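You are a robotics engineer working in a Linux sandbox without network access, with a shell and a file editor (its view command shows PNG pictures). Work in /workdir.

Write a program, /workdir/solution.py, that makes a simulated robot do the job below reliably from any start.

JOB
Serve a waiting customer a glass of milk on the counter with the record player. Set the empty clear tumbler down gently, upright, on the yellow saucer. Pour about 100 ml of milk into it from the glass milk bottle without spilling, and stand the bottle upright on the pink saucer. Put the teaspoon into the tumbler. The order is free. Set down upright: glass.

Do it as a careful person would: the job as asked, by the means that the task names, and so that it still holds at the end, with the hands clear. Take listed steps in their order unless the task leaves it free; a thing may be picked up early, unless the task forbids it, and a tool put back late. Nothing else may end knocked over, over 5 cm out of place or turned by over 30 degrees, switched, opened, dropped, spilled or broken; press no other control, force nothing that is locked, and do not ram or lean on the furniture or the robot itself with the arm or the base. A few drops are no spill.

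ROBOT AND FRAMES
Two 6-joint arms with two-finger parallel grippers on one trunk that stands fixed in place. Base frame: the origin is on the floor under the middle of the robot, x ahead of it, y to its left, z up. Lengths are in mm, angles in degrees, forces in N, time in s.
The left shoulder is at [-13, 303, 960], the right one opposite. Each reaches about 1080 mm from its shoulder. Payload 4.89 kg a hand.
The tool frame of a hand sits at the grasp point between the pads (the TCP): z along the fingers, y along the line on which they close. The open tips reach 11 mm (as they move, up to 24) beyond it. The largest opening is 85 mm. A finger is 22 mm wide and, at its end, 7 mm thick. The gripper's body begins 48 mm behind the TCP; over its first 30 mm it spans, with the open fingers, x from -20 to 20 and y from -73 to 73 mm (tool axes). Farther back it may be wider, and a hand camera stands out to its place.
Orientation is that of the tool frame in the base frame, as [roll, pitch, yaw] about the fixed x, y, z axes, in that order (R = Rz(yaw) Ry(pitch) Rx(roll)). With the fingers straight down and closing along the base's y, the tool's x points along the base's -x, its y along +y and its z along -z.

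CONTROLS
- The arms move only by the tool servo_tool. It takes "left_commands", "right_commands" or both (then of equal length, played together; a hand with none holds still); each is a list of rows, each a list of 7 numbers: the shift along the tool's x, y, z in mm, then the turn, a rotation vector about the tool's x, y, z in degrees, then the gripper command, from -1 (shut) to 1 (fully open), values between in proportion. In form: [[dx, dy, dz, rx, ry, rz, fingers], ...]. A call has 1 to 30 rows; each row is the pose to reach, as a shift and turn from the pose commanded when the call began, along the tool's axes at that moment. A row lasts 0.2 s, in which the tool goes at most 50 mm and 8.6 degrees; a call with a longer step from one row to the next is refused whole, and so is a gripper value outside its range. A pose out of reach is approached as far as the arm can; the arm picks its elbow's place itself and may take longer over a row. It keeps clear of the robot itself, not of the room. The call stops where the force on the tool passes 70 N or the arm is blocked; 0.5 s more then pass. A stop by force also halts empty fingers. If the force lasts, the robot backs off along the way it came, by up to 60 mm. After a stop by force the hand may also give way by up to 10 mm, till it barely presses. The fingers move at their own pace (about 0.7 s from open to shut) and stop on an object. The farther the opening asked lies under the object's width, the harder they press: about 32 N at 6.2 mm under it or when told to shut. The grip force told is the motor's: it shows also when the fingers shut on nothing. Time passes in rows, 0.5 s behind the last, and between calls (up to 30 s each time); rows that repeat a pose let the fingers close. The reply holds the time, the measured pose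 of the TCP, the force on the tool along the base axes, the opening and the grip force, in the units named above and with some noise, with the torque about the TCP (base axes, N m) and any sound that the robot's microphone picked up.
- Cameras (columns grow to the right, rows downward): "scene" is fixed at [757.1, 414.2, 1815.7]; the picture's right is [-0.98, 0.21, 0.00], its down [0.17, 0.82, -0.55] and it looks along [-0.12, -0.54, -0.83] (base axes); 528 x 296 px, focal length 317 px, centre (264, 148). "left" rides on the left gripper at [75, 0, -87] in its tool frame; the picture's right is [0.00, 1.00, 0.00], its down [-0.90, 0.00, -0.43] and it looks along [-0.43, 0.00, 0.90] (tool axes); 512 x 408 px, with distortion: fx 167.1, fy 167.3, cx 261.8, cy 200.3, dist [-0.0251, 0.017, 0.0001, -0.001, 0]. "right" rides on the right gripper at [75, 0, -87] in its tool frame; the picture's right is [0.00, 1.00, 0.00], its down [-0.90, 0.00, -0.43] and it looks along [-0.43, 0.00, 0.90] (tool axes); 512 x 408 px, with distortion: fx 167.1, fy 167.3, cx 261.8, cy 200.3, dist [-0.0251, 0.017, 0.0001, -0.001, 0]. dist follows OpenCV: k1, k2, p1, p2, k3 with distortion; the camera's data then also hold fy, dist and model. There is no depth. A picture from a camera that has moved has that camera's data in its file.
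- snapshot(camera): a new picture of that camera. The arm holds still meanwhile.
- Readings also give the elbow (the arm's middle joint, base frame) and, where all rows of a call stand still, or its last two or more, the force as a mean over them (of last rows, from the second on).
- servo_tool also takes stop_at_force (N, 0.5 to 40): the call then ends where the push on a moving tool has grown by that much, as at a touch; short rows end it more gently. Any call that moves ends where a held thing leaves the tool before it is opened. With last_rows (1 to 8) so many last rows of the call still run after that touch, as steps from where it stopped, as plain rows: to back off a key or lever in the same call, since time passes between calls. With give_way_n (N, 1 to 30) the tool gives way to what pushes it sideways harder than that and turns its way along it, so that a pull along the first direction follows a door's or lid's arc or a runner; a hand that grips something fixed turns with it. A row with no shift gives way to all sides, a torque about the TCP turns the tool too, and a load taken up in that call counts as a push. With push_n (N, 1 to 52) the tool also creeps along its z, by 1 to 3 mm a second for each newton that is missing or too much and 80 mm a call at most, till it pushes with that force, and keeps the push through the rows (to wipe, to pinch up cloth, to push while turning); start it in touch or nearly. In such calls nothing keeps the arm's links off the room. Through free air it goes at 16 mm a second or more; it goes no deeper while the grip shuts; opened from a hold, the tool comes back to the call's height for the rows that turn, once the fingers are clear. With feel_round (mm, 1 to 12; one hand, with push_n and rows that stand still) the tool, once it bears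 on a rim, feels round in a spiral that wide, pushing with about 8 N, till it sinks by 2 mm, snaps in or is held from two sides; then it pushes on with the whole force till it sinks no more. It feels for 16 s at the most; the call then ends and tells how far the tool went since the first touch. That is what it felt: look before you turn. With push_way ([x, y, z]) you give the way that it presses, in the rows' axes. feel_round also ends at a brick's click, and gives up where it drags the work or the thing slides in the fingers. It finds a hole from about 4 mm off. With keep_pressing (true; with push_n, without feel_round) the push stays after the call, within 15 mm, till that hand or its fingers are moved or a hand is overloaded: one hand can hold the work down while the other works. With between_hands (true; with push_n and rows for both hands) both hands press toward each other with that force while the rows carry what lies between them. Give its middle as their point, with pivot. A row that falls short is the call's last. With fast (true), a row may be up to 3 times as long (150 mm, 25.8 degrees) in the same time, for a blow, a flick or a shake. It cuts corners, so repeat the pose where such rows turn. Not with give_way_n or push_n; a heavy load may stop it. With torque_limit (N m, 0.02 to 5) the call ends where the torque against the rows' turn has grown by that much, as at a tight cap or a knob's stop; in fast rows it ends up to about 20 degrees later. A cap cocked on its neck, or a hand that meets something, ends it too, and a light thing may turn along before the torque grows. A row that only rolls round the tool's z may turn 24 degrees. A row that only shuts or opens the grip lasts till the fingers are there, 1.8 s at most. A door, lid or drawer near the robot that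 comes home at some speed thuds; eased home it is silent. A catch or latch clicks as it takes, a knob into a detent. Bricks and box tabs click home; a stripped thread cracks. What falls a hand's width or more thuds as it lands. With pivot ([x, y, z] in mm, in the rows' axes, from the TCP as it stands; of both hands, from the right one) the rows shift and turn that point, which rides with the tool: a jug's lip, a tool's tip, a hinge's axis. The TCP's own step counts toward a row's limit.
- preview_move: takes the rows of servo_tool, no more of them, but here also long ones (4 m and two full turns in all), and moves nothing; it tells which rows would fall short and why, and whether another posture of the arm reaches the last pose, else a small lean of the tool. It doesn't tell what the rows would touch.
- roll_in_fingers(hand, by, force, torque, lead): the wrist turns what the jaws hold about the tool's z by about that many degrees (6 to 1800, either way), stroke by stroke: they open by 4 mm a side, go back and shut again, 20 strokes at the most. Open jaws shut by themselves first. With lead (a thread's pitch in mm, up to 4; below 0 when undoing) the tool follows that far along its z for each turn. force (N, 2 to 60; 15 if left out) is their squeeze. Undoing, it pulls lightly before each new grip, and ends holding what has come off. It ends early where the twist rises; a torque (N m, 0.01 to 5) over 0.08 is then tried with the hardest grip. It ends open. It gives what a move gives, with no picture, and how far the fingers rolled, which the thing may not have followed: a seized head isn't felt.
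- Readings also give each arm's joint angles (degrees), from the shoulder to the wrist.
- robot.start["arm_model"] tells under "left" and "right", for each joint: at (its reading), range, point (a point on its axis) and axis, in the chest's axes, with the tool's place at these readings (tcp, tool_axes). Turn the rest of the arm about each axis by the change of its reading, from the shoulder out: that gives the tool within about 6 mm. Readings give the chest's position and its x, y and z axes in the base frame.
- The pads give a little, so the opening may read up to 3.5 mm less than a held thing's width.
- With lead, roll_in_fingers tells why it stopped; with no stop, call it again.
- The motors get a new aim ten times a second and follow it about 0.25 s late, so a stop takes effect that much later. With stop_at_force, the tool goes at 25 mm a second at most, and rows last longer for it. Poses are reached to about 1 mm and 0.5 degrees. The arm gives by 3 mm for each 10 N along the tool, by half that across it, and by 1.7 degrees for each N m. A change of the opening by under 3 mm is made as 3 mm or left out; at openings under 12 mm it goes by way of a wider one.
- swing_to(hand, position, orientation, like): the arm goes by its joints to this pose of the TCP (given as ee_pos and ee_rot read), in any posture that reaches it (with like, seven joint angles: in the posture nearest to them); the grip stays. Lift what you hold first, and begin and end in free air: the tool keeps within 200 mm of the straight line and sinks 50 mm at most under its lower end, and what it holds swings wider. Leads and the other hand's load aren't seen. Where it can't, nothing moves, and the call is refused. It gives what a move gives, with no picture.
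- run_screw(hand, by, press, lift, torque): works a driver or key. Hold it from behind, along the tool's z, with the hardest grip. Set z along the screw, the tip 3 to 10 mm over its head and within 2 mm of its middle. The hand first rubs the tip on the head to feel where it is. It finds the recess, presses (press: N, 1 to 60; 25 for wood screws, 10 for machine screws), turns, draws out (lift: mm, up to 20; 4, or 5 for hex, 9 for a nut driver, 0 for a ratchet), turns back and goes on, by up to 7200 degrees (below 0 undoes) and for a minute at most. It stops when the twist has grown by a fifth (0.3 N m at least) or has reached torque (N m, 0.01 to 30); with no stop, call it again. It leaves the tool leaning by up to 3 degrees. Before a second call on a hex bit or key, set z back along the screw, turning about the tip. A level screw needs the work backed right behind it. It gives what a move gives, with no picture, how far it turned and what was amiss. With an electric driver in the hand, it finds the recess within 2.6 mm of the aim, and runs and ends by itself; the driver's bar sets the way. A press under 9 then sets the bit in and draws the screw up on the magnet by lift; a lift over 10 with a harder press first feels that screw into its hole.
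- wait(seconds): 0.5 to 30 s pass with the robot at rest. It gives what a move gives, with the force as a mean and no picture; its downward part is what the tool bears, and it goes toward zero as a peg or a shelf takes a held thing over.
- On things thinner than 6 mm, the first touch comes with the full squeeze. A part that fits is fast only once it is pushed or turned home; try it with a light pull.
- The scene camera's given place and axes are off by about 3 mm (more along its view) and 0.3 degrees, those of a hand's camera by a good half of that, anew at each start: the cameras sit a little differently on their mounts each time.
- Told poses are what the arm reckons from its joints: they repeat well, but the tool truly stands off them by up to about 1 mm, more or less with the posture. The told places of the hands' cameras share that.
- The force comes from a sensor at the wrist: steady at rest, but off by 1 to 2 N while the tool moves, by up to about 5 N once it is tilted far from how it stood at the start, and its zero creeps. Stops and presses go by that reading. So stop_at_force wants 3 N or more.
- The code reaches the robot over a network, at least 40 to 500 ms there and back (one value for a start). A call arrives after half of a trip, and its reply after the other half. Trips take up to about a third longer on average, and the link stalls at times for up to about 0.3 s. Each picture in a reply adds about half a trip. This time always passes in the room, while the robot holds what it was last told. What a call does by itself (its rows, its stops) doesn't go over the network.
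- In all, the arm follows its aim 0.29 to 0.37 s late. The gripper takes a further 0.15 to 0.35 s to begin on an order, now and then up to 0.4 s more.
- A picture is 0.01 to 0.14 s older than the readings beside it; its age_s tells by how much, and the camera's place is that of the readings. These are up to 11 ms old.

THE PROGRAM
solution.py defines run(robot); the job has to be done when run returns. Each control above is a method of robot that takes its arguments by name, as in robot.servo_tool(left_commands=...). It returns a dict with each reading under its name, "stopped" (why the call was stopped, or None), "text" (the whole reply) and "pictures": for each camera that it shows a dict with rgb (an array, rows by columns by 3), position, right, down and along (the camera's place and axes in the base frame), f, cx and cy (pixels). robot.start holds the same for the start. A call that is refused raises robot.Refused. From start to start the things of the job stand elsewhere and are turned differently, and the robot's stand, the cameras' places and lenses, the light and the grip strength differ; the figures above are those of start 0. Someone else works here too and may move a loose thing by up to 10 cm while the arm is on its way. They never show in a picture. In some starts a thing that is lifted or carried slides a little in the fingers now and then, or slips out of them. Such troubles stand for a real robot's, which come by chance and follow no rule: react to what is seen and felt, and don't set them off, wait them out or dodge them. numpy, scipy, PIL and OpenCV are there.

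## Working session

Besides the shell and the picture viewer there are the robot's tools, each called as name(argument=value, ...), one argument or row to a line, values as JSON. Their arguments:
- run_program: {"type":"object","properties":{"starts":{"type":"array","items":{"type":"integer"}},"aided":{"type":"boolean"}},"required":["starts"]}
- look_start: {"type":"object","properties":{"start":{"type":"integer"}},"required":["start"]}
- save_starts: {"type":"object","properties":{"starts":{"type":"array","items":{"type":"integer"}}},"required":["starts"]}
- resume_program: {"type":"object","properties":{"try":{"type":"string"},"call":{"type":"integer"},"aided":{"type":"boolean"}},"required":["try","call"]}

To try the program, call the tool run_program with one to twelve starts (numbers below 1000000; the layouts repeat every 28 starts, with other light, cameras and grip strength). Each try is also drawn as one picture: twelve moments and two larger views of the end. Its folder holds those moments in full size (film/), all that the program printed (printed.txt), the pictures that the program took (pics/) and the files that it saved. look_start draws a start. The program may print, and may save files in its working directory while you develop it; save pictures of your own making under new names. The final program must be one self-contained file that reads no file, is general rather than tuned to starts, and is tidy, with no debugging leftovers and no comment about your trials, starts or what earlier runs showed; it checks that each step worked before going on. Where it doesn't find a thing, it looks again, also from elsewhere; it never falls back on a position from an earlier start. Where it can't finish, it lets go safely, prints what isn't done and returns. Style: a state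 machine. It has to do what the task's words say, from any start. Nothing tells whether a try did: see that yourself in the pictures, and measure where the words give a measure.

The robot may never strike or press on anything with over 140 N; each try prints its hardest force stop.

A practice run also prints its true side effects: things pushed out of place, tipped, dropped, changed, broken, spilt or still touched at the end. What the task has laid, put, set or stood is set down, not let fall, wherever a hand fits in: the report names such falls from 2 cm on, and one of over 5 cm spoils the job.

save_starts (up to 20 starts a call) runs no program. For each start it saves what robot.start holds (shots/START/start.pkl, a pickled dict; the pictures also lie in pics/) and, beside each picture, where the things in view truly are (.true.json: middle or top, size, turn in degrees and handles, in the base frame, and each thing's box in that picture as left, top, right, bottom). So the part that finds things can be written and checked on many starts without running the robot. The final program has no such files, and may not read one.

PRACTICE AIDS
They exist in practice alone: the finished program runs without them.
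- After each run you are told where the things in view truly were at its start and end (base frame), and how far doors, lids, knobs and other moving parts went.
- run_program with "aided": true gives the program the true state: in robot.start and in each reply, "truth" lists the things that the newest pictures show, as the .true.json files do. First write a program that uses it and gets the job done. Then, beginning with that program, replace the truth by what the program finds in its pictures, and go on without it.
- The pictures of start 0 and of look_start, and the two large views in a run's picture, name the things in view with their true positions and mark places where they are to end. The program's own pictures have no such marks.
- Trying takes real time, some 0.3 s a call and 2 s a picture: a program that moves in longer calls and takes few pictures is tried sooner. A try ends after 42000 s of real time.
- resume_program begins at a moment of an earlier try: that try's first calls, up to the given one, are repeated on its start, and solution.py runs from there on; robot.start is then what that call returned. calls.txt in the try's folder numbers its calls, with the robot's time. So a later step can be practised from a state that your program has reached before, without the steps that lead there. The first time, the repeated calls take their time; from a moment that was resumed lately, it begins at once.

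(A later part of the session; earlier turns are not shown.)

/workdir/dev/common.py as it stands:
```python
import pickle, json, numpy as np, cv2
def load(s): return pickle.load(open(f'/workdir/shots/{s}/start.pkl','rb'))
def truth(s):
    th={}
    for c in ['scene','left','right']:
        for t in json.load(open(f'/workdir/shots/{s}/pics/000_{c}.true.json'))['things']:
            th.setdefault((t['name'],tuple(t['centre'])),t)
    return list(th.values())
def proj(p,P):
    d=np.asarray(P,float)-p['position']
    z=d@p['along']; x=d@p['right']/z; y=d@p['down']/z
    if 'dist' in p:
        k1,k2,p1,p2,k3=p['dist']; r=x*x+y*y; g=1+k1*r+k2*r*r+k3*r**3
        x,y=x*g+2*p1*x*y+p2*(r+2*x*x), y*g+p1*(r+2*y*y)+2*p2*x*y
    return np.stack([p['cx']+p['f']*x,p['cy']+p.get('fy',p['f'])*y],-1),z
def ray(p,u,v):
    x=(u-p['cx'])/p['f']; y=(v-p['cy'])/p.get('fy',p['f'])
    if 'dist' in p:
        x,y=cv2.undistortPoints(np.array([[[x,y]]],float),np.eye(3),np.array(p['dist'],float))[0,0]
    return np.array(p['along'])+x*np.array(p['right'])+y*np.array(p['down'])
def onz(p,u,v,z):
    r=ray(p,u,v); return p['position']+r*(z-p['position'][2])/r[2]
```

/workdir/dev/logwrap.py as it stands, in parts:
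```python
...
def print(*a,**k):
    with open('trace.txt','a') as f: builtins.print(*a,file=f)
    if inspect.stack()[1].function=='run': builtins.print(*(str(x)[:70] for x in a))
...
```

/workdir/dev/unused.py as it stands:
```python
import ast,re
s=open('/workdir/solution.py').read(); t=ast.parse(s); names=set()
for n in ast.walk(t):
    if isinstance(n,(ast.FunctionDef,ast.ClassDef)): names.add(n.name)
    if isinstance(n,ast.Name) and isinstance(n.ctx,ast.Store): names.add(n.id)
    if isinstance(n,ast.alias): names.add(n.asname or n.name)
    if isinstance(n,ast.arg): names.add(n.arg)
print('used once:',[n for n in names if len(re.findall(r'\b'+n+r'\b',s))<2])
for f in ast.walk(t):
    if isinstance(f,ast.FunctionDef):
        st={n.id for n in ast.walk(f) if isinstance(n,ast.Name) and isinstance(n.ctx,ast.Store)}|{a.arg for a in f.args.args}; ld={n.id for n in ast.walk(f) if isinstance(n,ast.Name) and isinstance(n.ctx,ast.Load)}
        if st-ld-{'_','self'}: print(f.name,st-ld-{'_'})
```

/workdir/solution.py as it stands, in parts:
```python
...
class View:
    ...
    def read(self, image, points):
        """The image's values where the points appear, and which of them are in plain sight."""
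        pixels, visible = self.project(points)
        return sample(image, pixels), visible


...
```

resume_program(
  try="031_start96",
  call=43,
  aided=true,
)

```text
start 96: the program ran to its end; ended at 179 s after 37 calls; force stops 0; side effects: none; picture: runs/032_start96/film.png
truly, at the start (base frame, mm): glass middle [777.0, -278.0, 945.0], turned 68.0 degrees; saucer middle [806.0, -128.0, 907.0], turned -91.0 degrees; milk bottle middle [1020.0, -202.0, 987.0], turned -57.0 degrees; saucer middle [668.0, -76.0, 907.0], turned -90.0 degrees; teaspoon middle [670.0, -350.0, 907.0], turned -73.0 degrees
truly, at the end (base frame, mm): glass middle [801.0, -119.0, 950.0], turned 111.0 degrees; saucer middle [800.0, -123.0, 907.0], turned -80.0 degrees; milk bottle middle [1020.0, -202.0, 987.0], turned -57.0 degrees; saucer middle [668.0, -76.0, 907.0], turned -90.0 degrees; teaspoon middle [670.0, -350.0, 907.0], turned -73.0 degrees; record player power switch middle [773.0, -415.0, 975.0], turned to -0.0 degrees (shut 0.0, open 50.0); wine tap middle [935.0, 20.0, 1242.0], turned to 0.0 degrees (shut 0.0, open 55.0)
truly, parts that move: record player power switch turns from 0 (shut) to 50 (open) degrees: -0 at the start, -0 to -0 on the way, -0 at the end; record platter turns from 0 (shut) to 360 (open) degrees: -0 at the start, -0 to -0 on the way, -0 at the end; record speed dial turns from 0 (shut) to 90 (open) degrees: 0 at the start, 0 to 0 on the way, 0 at the end; wine tap turns from 0 (shut) to 55 (open) degrees: 0 at the start, 0 to 0 on the way, 0 at the end; wrapping fifth column first drawer slides from 0 (shut) to 408 (open) mm: 0 at the start, 0 to 0 on the way, 0 at the end; tone arm turns from 0 (shut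) to 41 (open) degrees: 0 at the start, 0 to 0 on the way, 0 at the end; ribbon print button slides from 0 (shut) to 3 (open) mm: -0 at the start, -0 to -0 on the way, -0 at the end
opening 76.8 20.9
Not done: only 0 ml of milk are poured; the bottle isn't on the pink s
```

```bash
cd /workdir; cp dev/final_030.py solution.py; grep -v "score\|SURVEY" runs/032_start96/trace.txt | sed 's/counter.*| glass/glass/' | cut -c1-150
```

```text
opening 76.8 20.9
[5 5 107s] FIND_ROOM
[22 17 123s]   glass [ 794. -196.  910.] err [-2.5 14.9] | spoon [ 669. -351.  906.] err [-0.8 -1.1]
[22 17 123s] TAKE_GLASS
[26 20 146s]   again off 3.5 glass [ 793. -199.  909.] err [-4.  11.7]
  INHAND 30 157.2 glass [12.8  1.  25.8] 1.6 69.6 ['take', 'take_glass', 'state']
[32 25 157s]   load glass slide [ 2.6  2.2 -2.6] w 69.6 err [ 2.  -1.  -0.9]
[32 25 157s] PLACE_GLASS
[37 29 162s]   load glass slide [ 2.   2.2 -2.7] w 69.6 err [ 1.8 -1.1 -1. ]
[37 29 162s]   again off 1.9 yellow saucer [ 799. -120.  900.] err [-0.9  3.2]
[46 37 177s]   again off 1.8 yellow saucer [ 798. -120.  900.] err [-1.6  3.1]
[46 37 177s]   again off 2.9 glass [ 798. -120.  905.] err [-3.1 -0.7]
Not done: only 0 ml of milk are poured; the bottle isn't on the pink saucer; the teaspoon isn't in the tumbler
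```

```bash
cd /workdir/dev; export OMP_NUM_THREADS=1 OPENBLAS_NUM_THREADS=1; (python fake.py "[0]" "range(0,28)" > o0.txt 2>&1 &  python fake.py "[5]" "range(0,28)" > o1.txt 2>&1; wait); grep -c "OK " o0.txt o1.txt; grep -hv " OK " o0.txt o1.txt | cut -c1-300; cat src/*.py > ../solution.py; python unused.py; awk 'length>115' ../solution.py; cp ../solution.py final_033.py; cp -r src src_bak_0104a; grep -n "open(\|pickle\|truth\|imwrite" ../solution.py
```

```text
o0.txt:28
o1.txt:28
used once: []
```

run_program(
  starts=[100,101,102,103,104,105,106,107,108,109,110,111],
)

```text
start 100: the program ran to its end; ended at 232 s after 116 calls; force stops 0; side effects: none; picture: runs/033_start100/film.png
truly, at the start (base frame, mm): glass middle [938.0, -303.0, 945.0], turned -85.0 degrees; saucer middle [718.0, -148.0, 907.0], turned -91.0 degrees; milk bottle middle [1049.0, -312.0, 987.0], turned -168.0 degrees; saucer middle [637.0, 83.0, 907.0], turned 127.0 degrees; teaspoon middle [596.0, -246.0, 907.0], turned 111.0 degrees
truly, at the end (base frame, mm): glass middle [717.0, -146.0, 950.0], turned -70.0 degrees; saucer middle [718.0, -148.0, 907.0], turned -91.0 degrees; milk bottle middle [636.0, 83.0, 994.0], turned -135.0 degrees; saucer middle [637.0, 83.0, 907.0], turned 127.0 degrees; teaspoon middle [730.0, -144.0, 972.0], turned -169.0 degrees; record player power switch middle [723.0, -415.0, 975.0], turned to -0.0 degrees (shut 0.0, open 50.0); wine tap middle [885.0, 20.0, 1242.0], turned to 0.0 degrees (shut 0.0, open 55.0)
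truly, parts that move: record player power switch turns from 0 (shut) to 50 (open) degrees: -0 at the start, -0 to -0 on the way, -0 at the end; record platter turns from 0 (shut) to 360 (open) degrees: -0 at the start, -0 to -0 on the way, -0 at the end; record speed dial turns from 0 (shut) to 90 (open) degrees: 0 at the start, 0 to 0 on the way, 0 at the end; wine tap turns from 0 (shut) to 55 (open) degrees: 0 at the start, 0 to 0 on the way, 0 at the end; ribbon print button slides from 0 (shut) to 3 (open) mm: -0 at the start, -0 to -0 on the way, -0 at the end; wrapping fifth column first drawer slides from 0 (shut) to 408 (open) mm: 0 at the start, 0 to 0 on the way, 0 at the end; ribbon printer power switch turns from 0 (shut) to 50 (open) degrees: -0 at the start, -0 to -0 on the way, -0 at the end; tag pad button slides from 0 (shut) to 3 (open) mm: -0 at the start, -0 to -0 on the way, -0 at the end
Served, with 102 ml of milk.

start 101: the program ran to its end; ended at 228 s after 116 calls; force stops 0; side effects: none; picture: runs/033_start101/film.png
truly, at the start (base frame, mm): glass middle [836.0, -192.0, 945.0], turned 14.0 degrees; saucer middle [670.0, -95.0, 907.0], turned 89.0 degrees; milk bottle middle [991.0, -20.0, 987.0], turned -24.0 degrees; saucer middle [653.0, 109.0, 907.0], turned -33.0 degrees; teaspoon middle [615.0, -437.0, 907.0], turned 118.0 degrees; wine tap middle [885.0, 70.0, 1242.0], turned to 0.0 degrees (shut 0.0, open 55.0)
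truly, at the end (base frame, mm): glass middle [671.0, -96.0, 950.0], turned 26.0 degrees; saucer middle [670.0, -95.0, 907.0], turned 89.0 degrees; milk bottle middle [653.0, 108.0, 994.0], turned -40.0 degrees; saucer middle [653.0, 109.0, 907.0], turned -33.0 degrees; teaspoon middle [684.0, -93.0, 972.0], turned -161.0 degrees; record player power switch middle [723.0, -365.0, 975.0], turned to -0.0 degrees (shut 0.0, open 50.0); wine tap middle [885.0, 70.0, 1242.0], turned to 0.0 degrees (shut 0.0, open 55.0)
truly, parts that move: wine tap turns from 0 (shut) to 55 (open) degrees: 0 at the start, 0 to 0 on the way, 0 at the end; record player power switch turns from 0 (shut) to 50 (open) degrees: -0 at the start, -0 to -0 on the way, -0 at the end; record platter turns from 0 (shut) to 360 (open) degrees: -0 at the start, -0 to -0 on the way, -0 at the end; record speed dial turns from 0 (shut) to 90 (open) degrees: 0 at the start, 0 to 0 on the way, 0 at the end; ribbon print button slides from 0 (shut) to 3 (open) mm: -0 at the start, -0 to -0 on the way, -0 at the end; wrapping fifth column first drawer slides from 0 (shut) to 408 (open) mm: 0 at the start, 0 to 0 on the way, 0 at the end; ribbon printer power switch turns from 0 (shut) to 50 (open) degrees: -0 at the start, -0 to -0 on the way, -0 at the end; tag pad button slides from 0 (shut) to 3 (open) mm: -0 at the start, -0 to -0 on the way, -0 at the end
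Served, with 101 ml of milk.

start 102: the program ran to its end; ended at 475 s after 211 calls; force stops 0; side effects: none; picture: runs/033_start102/film.png
truly, at the start (base frame, mm): glass middle [1039.0, -231.0, 945.0], turned -174.0 degrees; saucer middle [754.0, -91.0, 907.0], turned 94.0 degrees; milk bottle middle [930.0, -103.0, 987.0], turned -27.0 degrees; saucer middle [647.0, 128.0, 907.0], turned 148.0 degrees; teaspoon middle [835.0, -231.0, 907.0], turned -40.0 degrees
truly, at the end (base frame, mm): glass middle [753.0, -93.0, 950.0], turned -160.0 degrees; saucer middle [754.0, -91.0, 907.0], turned 94.0 degrees; milk bottle middle [646.0, 127.0, 994.0], turned -44.0 degrees; saucer middle [647.0, 128.0, 907.0], turned 148.0 degrees; teaspoon middle [766.0, -90.0, 972.0], turned -164.0 degrees; record player power switch middle [723.0, -365.0, 975.0], turned to -0.0 degrees (shut 0.0, open 50.0); wine tap middle [885.0, 70.0, 1242.0], turned to 0.0 degrees (shut 0.0, open 55.0)
truly, parts that move: record player power switch turns from 0 (shut) to 50 (open) degrees: -0 at the start, -0 to -0 on the way, -0 at the end; record platter turns from 0 (shut) to 360 (open) degrees: -0 at the start, -0 to -0 on the way, -0 at the end; record speed dial turns from 0 (shut) to 90 (open) degrees: 0 at the start, 0 to 0 on the way, 0 at the end; wine tap turns from 0 (shut) to 55 (open) degrees: 0 at the start, 0 to 0 on the way, 0 at the end; ribbon print button slides from 0 (shut) to 3 (open) mm: -0 at the start, -0 to -0 on the way, -0 at the end; tone arm turns from 0 (shut) to 41 (open) degrees: 0 at the start, 0 to 0 on the way, 0 at the end; wrapping fifth column first drawer slides from 0 (shut) to 408 (open) mm: 0 at the start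, 0 to 0 on the way, 0 at the end; ribbon printer power switch turns from 0 (shut) to 50 (open) degrees: -0 at the start, -0 to -0 on the way, -0 at the end
take_bottle: the bottle has slid in the fingers
pour: the bottle has slid in the fingers
take_spoon: the spoon isn't in the hand
Served, with 99 ml of milk.

start 103: the program ran to its end; ended at 225 s after 114 calls; force stops 0; side effects: none; picture: runs/033_start103/film.png
truly, at the start (base frame, mm): glass middle [887.0, -192.0, 945.0], turned 3.0 degrees; saucer middle [709.0, -48.0, 907.0], turned -101.0 degrees; milk bottle middle [1003.0, -107.0, 987.0], turned -165.0 degrees; saucer middle [720.0, 111.0, 907.0], turned -78.0 degrees; teaspoon middle [736.0, -224.0, 907.0], turned 87.0 degrees
truly, at the end (base frame, mm): glass middle [709.0, -48.0, 950.0], turned 18.0 degrees; saucer middle [709.0, -48.0, 907.0], turned -101.0 degrees; milk bottle middle [720.0, 111.0, 994.0], turned -150.0 degrees; saucer middle [720.0, 111.0, 907.0], turned -78.0 degrees; teaspoon middle [721.0, -43.0, 972.0], turned -160.0 degrees; wine tap middle [935.0, 70.0, 1242.0], turned to 0.0 degrees (shut 0.0, open 55.0)
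truly, parts that move: record player power switch turns from 0 (shut) to 50 (open) degrees: -0 at the start, -0 to -0 on the way, -0 at the end; record platter turns from 0 (shut) to 360 (open) degrees: -0 at the start, -0 to -0 on the way, -0 at the end; record speed dial turns from 0 (shut) to 90 (open) degrees: 0 at the start, 0 to 0 on the way, 0 at the end; wine tap turns from 0 (shut) to 55 (open) degrees: 0 at the start, 0 to 0 on the way, 0 at the end; ribbon print button slides from 0 (shut) to 3 (open) mm: -0 at the start, -0 to -0 on the way, -0 at the end; wrapping fifth column first drawer slides from 0 (shut) to 408 (open) mm: 0 at the start, 0 to 0 on the way, 0 at the end; ribbon printer power switch turns from 0 (shut) to 50 (open) degrees: -0 at the start, -0 to -0 on the way, -0 at the end; tag pad button slides from 0 (shut) to 3 (open) mm: -0 at the start, -0 to -0 on the way, -0 at the end
Served, with 98 ml of milk.

start 104: the program ran to its end; ended at 251 s after 120 calls; force stops 0; side effects: none; picture: runs/033_start104/film.png
truly, at the start (base frame, mm): glass middle [763.0, -671.0, 945.0], turned -144.0 degrees; saucer middle [702.0, -390.0, 907.0], turned 8.0 degrees; milk bottle middle [910.0, -500.0, 987.0], turned 92.0 degrees; saucer middle [810.0, -126.0, 907.0], turned 143.0 degrees; teaspoon middle [539.0, -326.0, 907.0], turned -92.0 degrees; record player power switch middle [466.0, -557.0, 975.0], turned to -0.0 degrees (shut 0.0, open 50.0); silk scarf middle [81.0, -737.0, 1204.0], its own corners [[13.0, -700.0, 1122.0], [113.0, -798.0, 1120.0], [145.0, -777.0, 1057.0], [45.0, -679.0, 1055.0]], 15% lying open
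truly, at the end (base frame, mm): glass middle [699.0, -391.0, 950.0], turned -121.0 degrees; saucer middle [702.0, -390.0, 907.0], turned 8.0 degrees; milk bottle middle [810.0, -126.0, 994.0], turned 74.0 degrees; saucer middle [810.0, -126.0, 907.0], turned 143.0 degrees; teaspoon middle [712.0, -394.0, 972.0], turned 163.0 degrees; wine tap middle [888.0, -364.0, 1242.0], turned to 0.0 degrees (shut 0.0, open 55.0)
truly, parts that move: record player power switch turns from 0 (shut) to 50 (open) degrees: -0 at the start, -0 to -0 on the way, -0 at the end; record platter turns from 0 (shut) to 360 (open) degrees: -0 at the start, -0 to -0 on the way, -0 at the end; record speed dial turns from 0 (shut) to 90 (open) degrees: 0 at the start, 0 to 0 on the way, 0 at the end; wine tap turns from 0 (shut) to 55 (open) degrees: 0 at the start, 0 to 0 on the way, 0 at the end; ribbon print button slides from 0 (shut) to 3 (open) mm: -0 at the start, -0 to -0 on the way, -0 at the end; ribbon printer power switch turns from 0 (shut) to 50 (open) degrees: -0 at the start, -0 to -0 on the way, -0 at the end; wrapping fifth column first drawer slides from 0 (shut) to 408 (open) mm: 0 at the start, 0 to 0 on the way, 0 at the end; tag pad button slides from 0 (shut) to 3 (open) mm: -0 at the start, -0 to -0 on the way, -0 at the end
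Served, with 99 ml of milk.

start 105: the program ran to its end; ended at 218 s after 118 calls; force stops 0; side effects: none; picture: runs/033_start105/film.png
truly, at the start (base frame, mm): glass middle [793.0, -338.0, 945.0], turned -178.0 degrees; saucer middle [836.0, -145.0, 907.0], turned -75.0 degrees; milk bottle middle [1084.0, -295.0, 987.0], turned 79.0 degrees; saucer middle [626.0, 124.0, 907.0], turned -102.0 degrees; teaspoon middle [618.0, -188.0, 907.0], turned -56.0 degrees; record player power switch middle [723.0, -415.0, 975.0], turned to -0.0 degrees (shut 0.0, open 50.0)
truly, at the end (base frame, mm): glass middle [833.0, -146.0, 950.0], turned 125.0 degrees; saucer middle [836.0, -145.0, 907.0], turned -74.0 degrees; milk bottle middle [627.0, 124.0, 994.0], turned 106.0 degrees; saucer middle [626.0, 125.0, 907.0], turned -103.0 degrees; teaspoon middle [846.0, -144.0, 972.0], turned -172.0 degrees; wine tap middle [885.0, 20.0, 1242.0], turned to 0.0 degrees (shut 0.0, open 55.0)
truly, parts that move: record player power switch turns from 0 (shut) to 50 (open) degrees: -0 at the start, -0 to -0 on the way, -0 at the end; record platter turns from 0 (shut) to 360 (open) degrees: -0 at the start, -0 to -0 on the way, -0 at the end; record speed dial turns from 0 (shut) to 90 (open) degrees: 0 at the start, 0 to 0 on the way, 0 at the end; wine tap turns from 0 (shut) to 55 (open) degrees: 0 at the start, 0 to 0 on the way, 0 at the end; ribbon print button slides from 0 (shut) to 3 (open) mm: -0 at the start, -0 to -0 on the way, -0 at the end; wrapping fifth column first drawer slides from 0 (shut) to 408 (open) mm: 0 at the start, 0 to 0 on the way, 0 at the end; tone arm turns from 0 (shut) to 41 (open) degrees: 0 at the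 start, 0 to 0 on the way, 0 at the end; ribbon printer power switch turns from 0 (shut) to 50 (open) degrees: -0 at the start, -0 to -0 on the way, -0 at the end
Served, with 102 ml of milk.

start 106: the program ran to its end; ended at 286 s after 149 calls; force stops 0; side effects: none; picture: runs/033_start106/film.png
truly, at the start (base frame, mm): glass middle [930.0, -270.0, 945.0], turned 180.0 degrees; saucer middle [775.0, -282.0, 907.0], turned 167.0 degrees; milk bottle middle [721.0, -109.0, 987.0], turned -86.0 degrees; saucer middle [655.0, 74.0, 907.0], turned -26.0 degrees; teaspoon middle [614.0, -405.0, 907.0], turned -66.0 degrees
truly, at the end (base frame, mm): glass middle [775.0, -283.0, 950.0], turned -179.0 degrees; saucer middle [775.0, -282.0, 907.0], turned 167.0 degrees; milk bottle middle [655.0, 74.0, 994.0], turned -73.0 degrees; saucer middle [655.0, 74.0, 907.0], turned -26.0 degrees; teaspoon middle [790.0, -283.0, 971.0], turned 180.0 degrees; record player power switch middle [723.0, -415.0, 975.0], turned to -0.0 degrees (shut 0.0, open 50.0); wine tap middle [885.0, 20.0, 1242.0], turned to 0.0 degrees (shut 0.0, open 55.0); record platter middle [880.0, -560.0, 970.0], turned to -0.0 degrees (shut 0.0, open 360.0)
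truly, parts that move: record player power switch turns from 0 (shut) to 50 (open) degrees: -0 at the start, -0 to -0 on the way, -0 at the end; record platter turns from 0 (shut) to 360 (open) degrees: -0 at the start, -0 to -0 on the way, -0 at the end; record speed dial turns from 0 (shut) to 90 (open) degrees: 0 at the start, 0 to 0 on the way, 0 at the end; wine tap turns from 0 (shut) to 55 (open) degrees: 0 at the start, 0 to 0 on the way, 0 at the end; ribbon print button slides from 0 (shut) to 3 (open) mm: -0 at the start, -0 to -0 on the way, -0 at the end; wrapping fifth column first drawer slides from 0 (shut) to 408 (open) mm: 0 at the start, 0 to 0 on the way, 0 at the end; ribbon printer power switch turns from 0 (shut) to 50 (open) degrees: -0 at the start, -0 to -0 on the way, -0 at the end; tag pad button slides from 0 (shut) to 3 (open) mm: -0 at the start, -0 to -0 on the way, -0 at the end
take_spoon: a move was stopped: stopped in row 12 (right hand): the held thing left the tool; the commanded pose is now the measured one
Served, with 109 ml of milk.

start 107: the program ran to its end; ended at 217 s after 118 calls; force stops 0; side effects: none; picture: runs/033_start107/film.png
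truly, at the start (base frame, mm): glass middle [793.0, -165.0, 945.0], turned 77.0 degrees; saucer middle [613.0, -28.0, 907.0], turned -84.0 degrees; milk bottle middle [968.0, -37.0, 987.0], turned -175.0 degrees; saucer middle [644.0, 147.0, 907.0], turned -111.0 degrees; teaspoon middle [619.0, -239.0, 907.0], turned -69.0 degrees
truly, at the end (base frame, mm): glass middle [613.0, -29.0, 950.0], turned 94.0 degrees; saucer middle [613.0, -28.0, 907.0], turned -84.0 degrees; milk bottle middle [644.0, 147.0, 994.0], turned -155.0 degrees; saucer middle [644.0, 147.0, 907.0], turned -111.0 degrees; teaspoon middle [625.0, -24.0, 972.0], turned -156.0 degrees; record player power switch middle [723.0, -315.0, 975.0], turned to -0.0 degrees (shut 0.0, open 50.0); wine tap middle [885.0, 120.0, 1242.0], turned to 0.0 degrees (shut 0.0, open 55.0)
truly, parts that move: record player power switch turns from 0 (shut) to 50 (open) degrees: -0 at the start, -0 to -0 on the way, -0 at the end; record platter turns from 0 (shut) to 360 (open) degrees: -0 at the start, -0 to -0 on the way, -0 at the end; record speed dial turns from 0 (shut) to 90 (open) degrees: 0 at the start, 0 to 0 on the way, 0 at the end; wine tap turns from 0 (shut) to 55 (open) degrees: 0 at the start, 0 to 0 on the way, 0 at the end; ribbon print button slides from 0 (shut) to 3 (open) mm: -0 at the start, -0 to -0 on the way, -0 at the end; wrapping fifth column first drawer slides from 0 (shut) to 408 (open) mm: 0 at the start, 0 to 0 on the way, 0 at the end; ribbon printer power switch turns from 0 (shut) to 50 (open) degrees: -0 at the start, -0 to -0 on the way, -0 at the end
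Served, with 102 ml of milk.

start 108: the program ran to its end; ended at 243 s after 116 calls; force stops 0; side effects: none; picture: runs/033_start108/film.png
truly, at the start (base frame, mm): glass middle [730.0, -227.0, 945.0], turned 62.0 degrees; saucer middle [640.0, -92.0, 907.0], turned -174.0 degrees; milk bottle middle [957.0, -135.0, 987.0], turned -21.0 degrees; saucer middle [625.0, 99.0, 907.0], turned -89.0 degrees; teaspoon middle [633.0, -370.0, 907.0], turned -80.0 degrees
truly, at the end (base frame, mm): glass middle [642.0, -92.0, 950.0], turned 76.0 degrees; saucer middle [640.0, -92.0, 907.0], turned -174.0 degrees; milk bottle middle [625.0, 99.0, 994.0], turned 7.0 degrees; saucer middle [625.0, 99.0, 907.0], turned -89.0 degrees; teaspoon middle [654.0, -88.0, 972.0], turned -159.0 degrees; wine tap middle [885.0, 20.0, 1242.0], turned to 0.0 degrees (shut 0.0, open 55.0); record player power switch middle [723.0, -415.0, 975.0], turned to -0.0 degrees (shut 0.0, open 50.0)
truly, parts that move: record player power switch turns from 0 (shut) to 50 (open) degrees: -0 at the start, -0 to -0 on the way, -0 at the end; record platter turns from 0 (shut) to 360 (open) degrees: -0 at the start, -0 to -0 on the way, -0 at the end; record speed dial turns from 0 (shut) to 90 (open) degrees: 0 at the start, 0 to 0 on the way, 0 at the end; wine tap turns from 0 (shut) to 55 (open) degrees: 0 at the start, 0 to 0 on the way, 0 at the end; ribbon print button slides from 0 (shut) to 3 (open) mm: -0 at the start, -0 to -0 on the way, -0 at the end; ribbon printer power switch turns from 0 (shut) to 50 (open) degrees: -0 at the start, -0 to -0 on the way, -0 at the end; tag pad button slides from 0 (shut) to 3 (open) mm: -0 at the start,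 -0 to -0 on the way, -0 at the end; wrapping fifth column first drawer slides from 0 (shut) to 408 (open) mm: 0 at the start, 0 to 0 on the way, 0 at the end
Served, with 98 ml of milk.

start 109: the program ran to its end; ended at 227 s after 118 calls; force stops 0; side effects: none; picture: runs/033_start109/film.png
truly, at the start (base frame, mm): glass middle [765.0, -236.0, 945.0], turned -81.0 degrees; saucer middle [695.0, -32.0, 907.0], turned -13.0 degrees; milk bottle middle [1000.0, -107.0, 987.0], turned 48.0 degrees; saucer middle [647.0, 136.0, 907.0], turned 79.0 degrees; teaspoon middle [615.0, -265.0, 907.0], turned -76.0 degrees
truly, at the end (base frame, mm): glass middle [696.0, -32.0, 950.0], turned -63.0 degrees; saucer middle [695.0, -32.0, 907.0], turned -13.0 degrees; milk bottle middle [647.0, 136.0, 994.0], turned 74.0 degrees; saucer middle [647.0, 136.0, 907.0], turned 79.0 degrees; teaspoon middle [709.0, -28.0, 972.0], turned -161.0 degrees; wine tap middle [885.0, 70.0, 1242.0], turned to 0.0 degrees (shut 0.0, open 55.0); record player power switch middle [723.0, -365.0, 975.0], turned to -0.0 degrees (shut 0.0, open 50.0)
truly, parts that move: record player power switch turns from 0 (shut) to 50 (open) degrees: -0 at the start, -0 to -0 on the way, -0 at the end; record platter turns from 0 (shut) to 360 (open) degrees: -0 at the start, -0 to -0 on the way, -0 at the end; record speed dial turns from 0 (shut) to 90 (open) degrees: 0 at the start, 0 to 0 on the way, 0 at the end; wine tap turns from 0 (shut) to 55 (open) degrees: 0 at the start, 0 to 0 on the way, 0 at the end; ribbon print button slides from 0 (shut) to 3 (open) mm: -0 at the start, -0 to -0 on the way, -0 at the end; wrapping fifth column first drawer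 slides from 0 (shut) to 408 (open) mm: 0 at the start, 0 to 0 on the way, 0 at the end; ribbon printer power switch turns from 0 (shut) to 50 (open) degrees: -0 at the start, -0 to -0 on the way, -0 at the end; tag pad button slides from 0 (shut) to 3 (open) mm: -0 at the start, -0 to -0 on the way, -0 at the end
Served, with 98 ml of milk.

start 110: the program ran to its end; ended at 215 s after 121 calls; force stops 0; side effects: none; picture: runs/033_start110/film.png
truly, at the start (base frame, mm): glass middle [923.0, -102.0, 945.0], turned 89.0 degrees; saucer middle [705.0, -113.0, 907.0], turned -144.0 degrees; milk bottle middle [1030.0, -131.0, 987.0], turned 7.0 degrees; saucer middle [709.0, 96.0, 907.0], turned 118.0 degrees; teaspoon middle [665.0, -326.0, 907.0], turned 174.0 degrees
truly, at the end (base frame, mm): glass middle [708.0, -113.0, 950.0], turned 95.0 degrees; saucer middle [705.0, -113.0, 907.0], turned -144.0 degrees; milk bottle middle [709.0, 96.0, 994.0], turned 24.0 degrees; saucer middle [709.0, 96.0, 907.0], turned 118.0 degrees; teaspoon middle [721.0, -110.0, 972.0], turned -166.0 degrees; record player power switch middle [773.0, -415.0, 975.0], turned to -0.0 degrees (shut 0.0, open 50.0); wine tap middle [935.0, 20.0, 1242.0], turned to 0.0 degrees (shut 0.0, open 55.0)
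truly, parts that move: record player power switch turns from 0 (shut) to 50 (open) degrees: -0 at the start, -0 to -0 on the way, -0 at the end; record platter turns from 0 (shut) to 360 (open) degrees: -0 at the start, -0 to -0 on the way, -0 at the end; record speed dial turns from 0 (shut) to 90 (open) degrees: 0 at the start, 0 to 0 on the way, 0 at the end; wine tap turns from 0 (shut) to 55 (open) degrees: 0 at the start, 0 to 0 on the way, 0 at the end; ribbon print button slides from 0 (shut) to 3 (open) mm: -0 at the start, -0 to -0 on the way, -0 at the end; ribbon printer power switch turns from 0 (shut) to 50 (open) degrees: -0 at the start, -0 to -0 on the way, -0 at the end; tag pad button slides from 0 (shut) to 3 (open) mm: -0 at the start, -0 to -0 on the way, -0 at the end; wrapping fifth column first drawer slides from 0 (shut) to 408 (open) mm: 0 at the start, 0 to 0 on the way, 0 at the end
Served, with 104 ml of milk.

start 111: the program ran to its end; ended at 246 s after 117 calls; force stops 0; side effects: none; picture: runs/033_start111/film.png
truly, at the start (base frame, mm): glass middle [877.0, -183.0, 945.0], turned -137.0 degrees; saucer middle [730.0, -1.0, 907.0], turned -96.0 degrees; milk bottle middle [1018.0, -100.0, 987.0], turned -168.0 degrees; saucer middle [668.0, 180.0, 907.0], turned 94.0 degrees; teaspoon middle [639.0, -294.0, 907.0], turned -92.0 degrees; record player power switch middle [773.0, -365.0, 975.0], turned to -0.0 degrees (shut 0.0, open 50.0)
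truly, at the end (base frame, mm): glass middle [729.0, -2.0, 950.0], turned -124.0 degrees; saucer middle [730.0, -1.0, 907.0], turned -95.0 degrees; milk bottle middle [668.0, 180.0, 994.0], turned -145.0 degrees; saucer middle [668.0, 180.0, 907.0], turned 94.0 degrees; teaspoon middle [741.0, 3.0, 972.0], turned -157.0 degrees; wine tap middle [935.0, 70.0, 1242.0], turned to 0.0 degrees (shut 0.0, open 55.0)
truly, parts that move: record player power switch turns from 0 (shut) to 50 (open) degrees: -0 at the start, -0 to -0 on the way, -0 at the end; record platter turns from 0 (shut) to 360 (open) degrees: -0 at the start, -0 to -0 on the way, -0 at the end; record speed dial turns from 0 (shut) to 90 (open) degrees: 0 at the start, 0 to 0 on the way, 0 at the end; wine tap turns from 0 (shut) to 55 (open) degrees: 0 at the start, 0 to 0 on the way, 0 at the end; ribbon print button slides from 0 (shut) to 3 (open) mm: -0 at the start, -0 to -0 on the way, -0 at the end; tag pad button slides from 0 (shut) to 3 (open) mm: -0 at the start, -0 to -0 on the way, -0 at the end; ribbon printer power switch turns from 0 (shut) to 50 (open) degrees: -0 at the start, -0 to -0 on the way, -0 at the end; wrapping fifth column first drawer slides from 0 (shut) to 408 (open) mm: 0 at the start, 0 to 0 on the way, 0 at the end
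Served, with 98 ml of milk.
```

```bash
export OMP_NUM_THREADS=1 OPENBLAS_NUM_THREADS=1; cd /workdir/dev; cmp ../solution.py final_033.py && echo same; python measure.py 033 100,717,-146 101,671,-96 102,753,-93 103,709,-48 104,699,-391 105,833,-146 106,775,-283 107,613,-29 108,642,-92 109,696,-32 110,708,-113 111,729,-2; wc ../solution.py
```

```text
same
100 [(101, 0.49), (108, 0.54)]
101 [(100, 0.53), (106, 0.51)]
102 [(98, 0.5), (103, 0.44)]
103 [(100, 0.51), (105, 0.45)]
104 [(100, 0.46), (107, 0.43)]
105 [(107, 0.46), (111, 0.47)]
106 [(109, 0.5), (113, 0.52)]
107 [(102, 0.52), (107, 0.46)]
108 [(100, 0.52), (104, 0.49)]
109 [(98, 0.47), (105, 0.43)]
110 [(99, 0.52), (105, 0.53)]
111 [(95, 0.53), (101, 0.51)]
 1970 11363 94382 ../solution.py
```

View /workdir/dev/a.png

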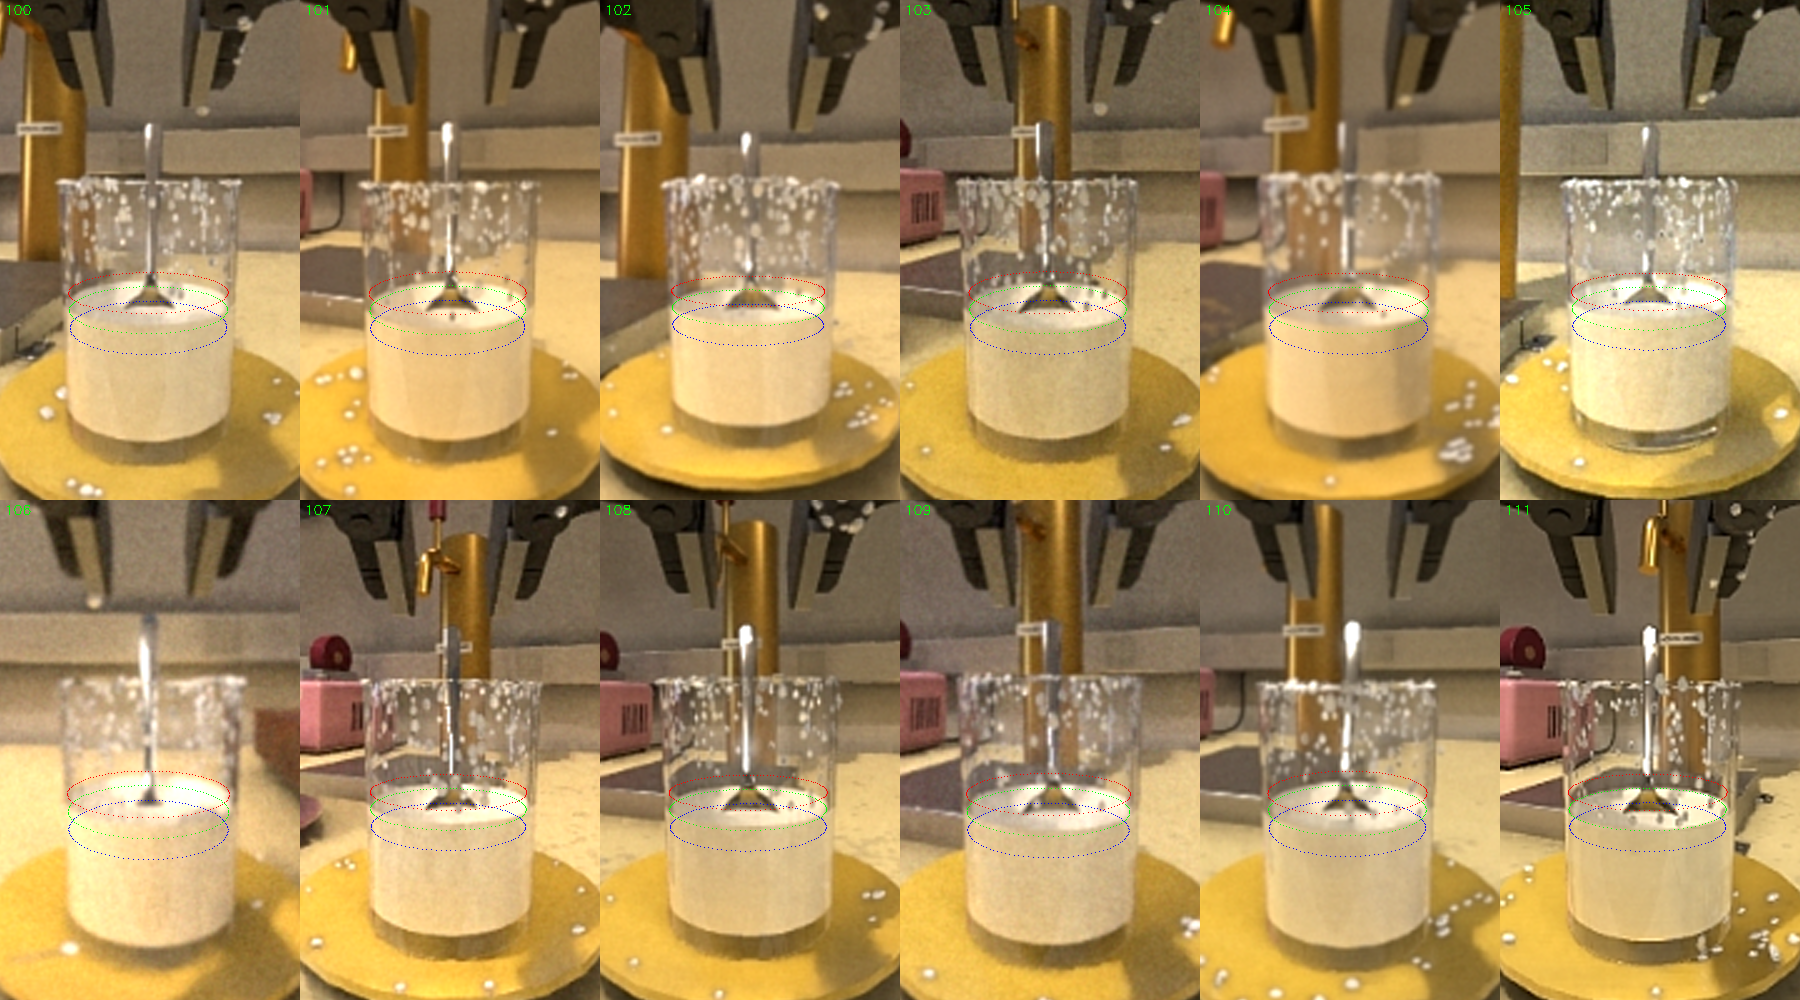

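```bash
cd /workdir; python -c "import ast;ast.parse(open('solution.py').read());print('ok')"; grep -nE "open\(|pickle|imwrite|\.save\(|truth|np\.load|imread|debug|TODO" solution.py | head; sed -n 1,40p solution.py; grep -nE "#.*(start [0-9]|trial|earlier run|tried)" solution.py | head
```

```text
ok
"""Serve a glass of milk: tumbler to the yellow saucer, pour, bottle to the pink saucer, spoon in.

Lengths are in mm, angles in degrees, forces in N. The right arm does the work and the
left one lends its camera. The job is a state machine; see Job at the end of the file.
"""
from collections import namedtuple
from functools import partial, wraps
from itertools import islice

import cv2
import numpy as np
from scipy.spatial.transform import Rotation

UP = np.array([0.0, 0.0, 1.0])
TOP = 900.0                      # height of the counter top


# ---------------------------------------------------------------- geometry

Pose = namedtuple("Pose", "p R")


def unit(v):
    v = np.asarray(v, float)
    return v / np.linalg.norm(v, axis=-1, keepdims=True)


def turn(axis, degrees):
    return Rotation.from_rotvec(unit(axis) * np.radians(degrees)).as_matrix()


def tipping(a, b):
    """The least turn that takes the unit vector a to b."""
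    return turn(np.cross(a, b) + 1e-9, np.degrees(np.arccos(np.clip(np.dot(a, b), -1, 1))))


def heading(degrees):
    return turn(UP, degrees)[:, 0]
```

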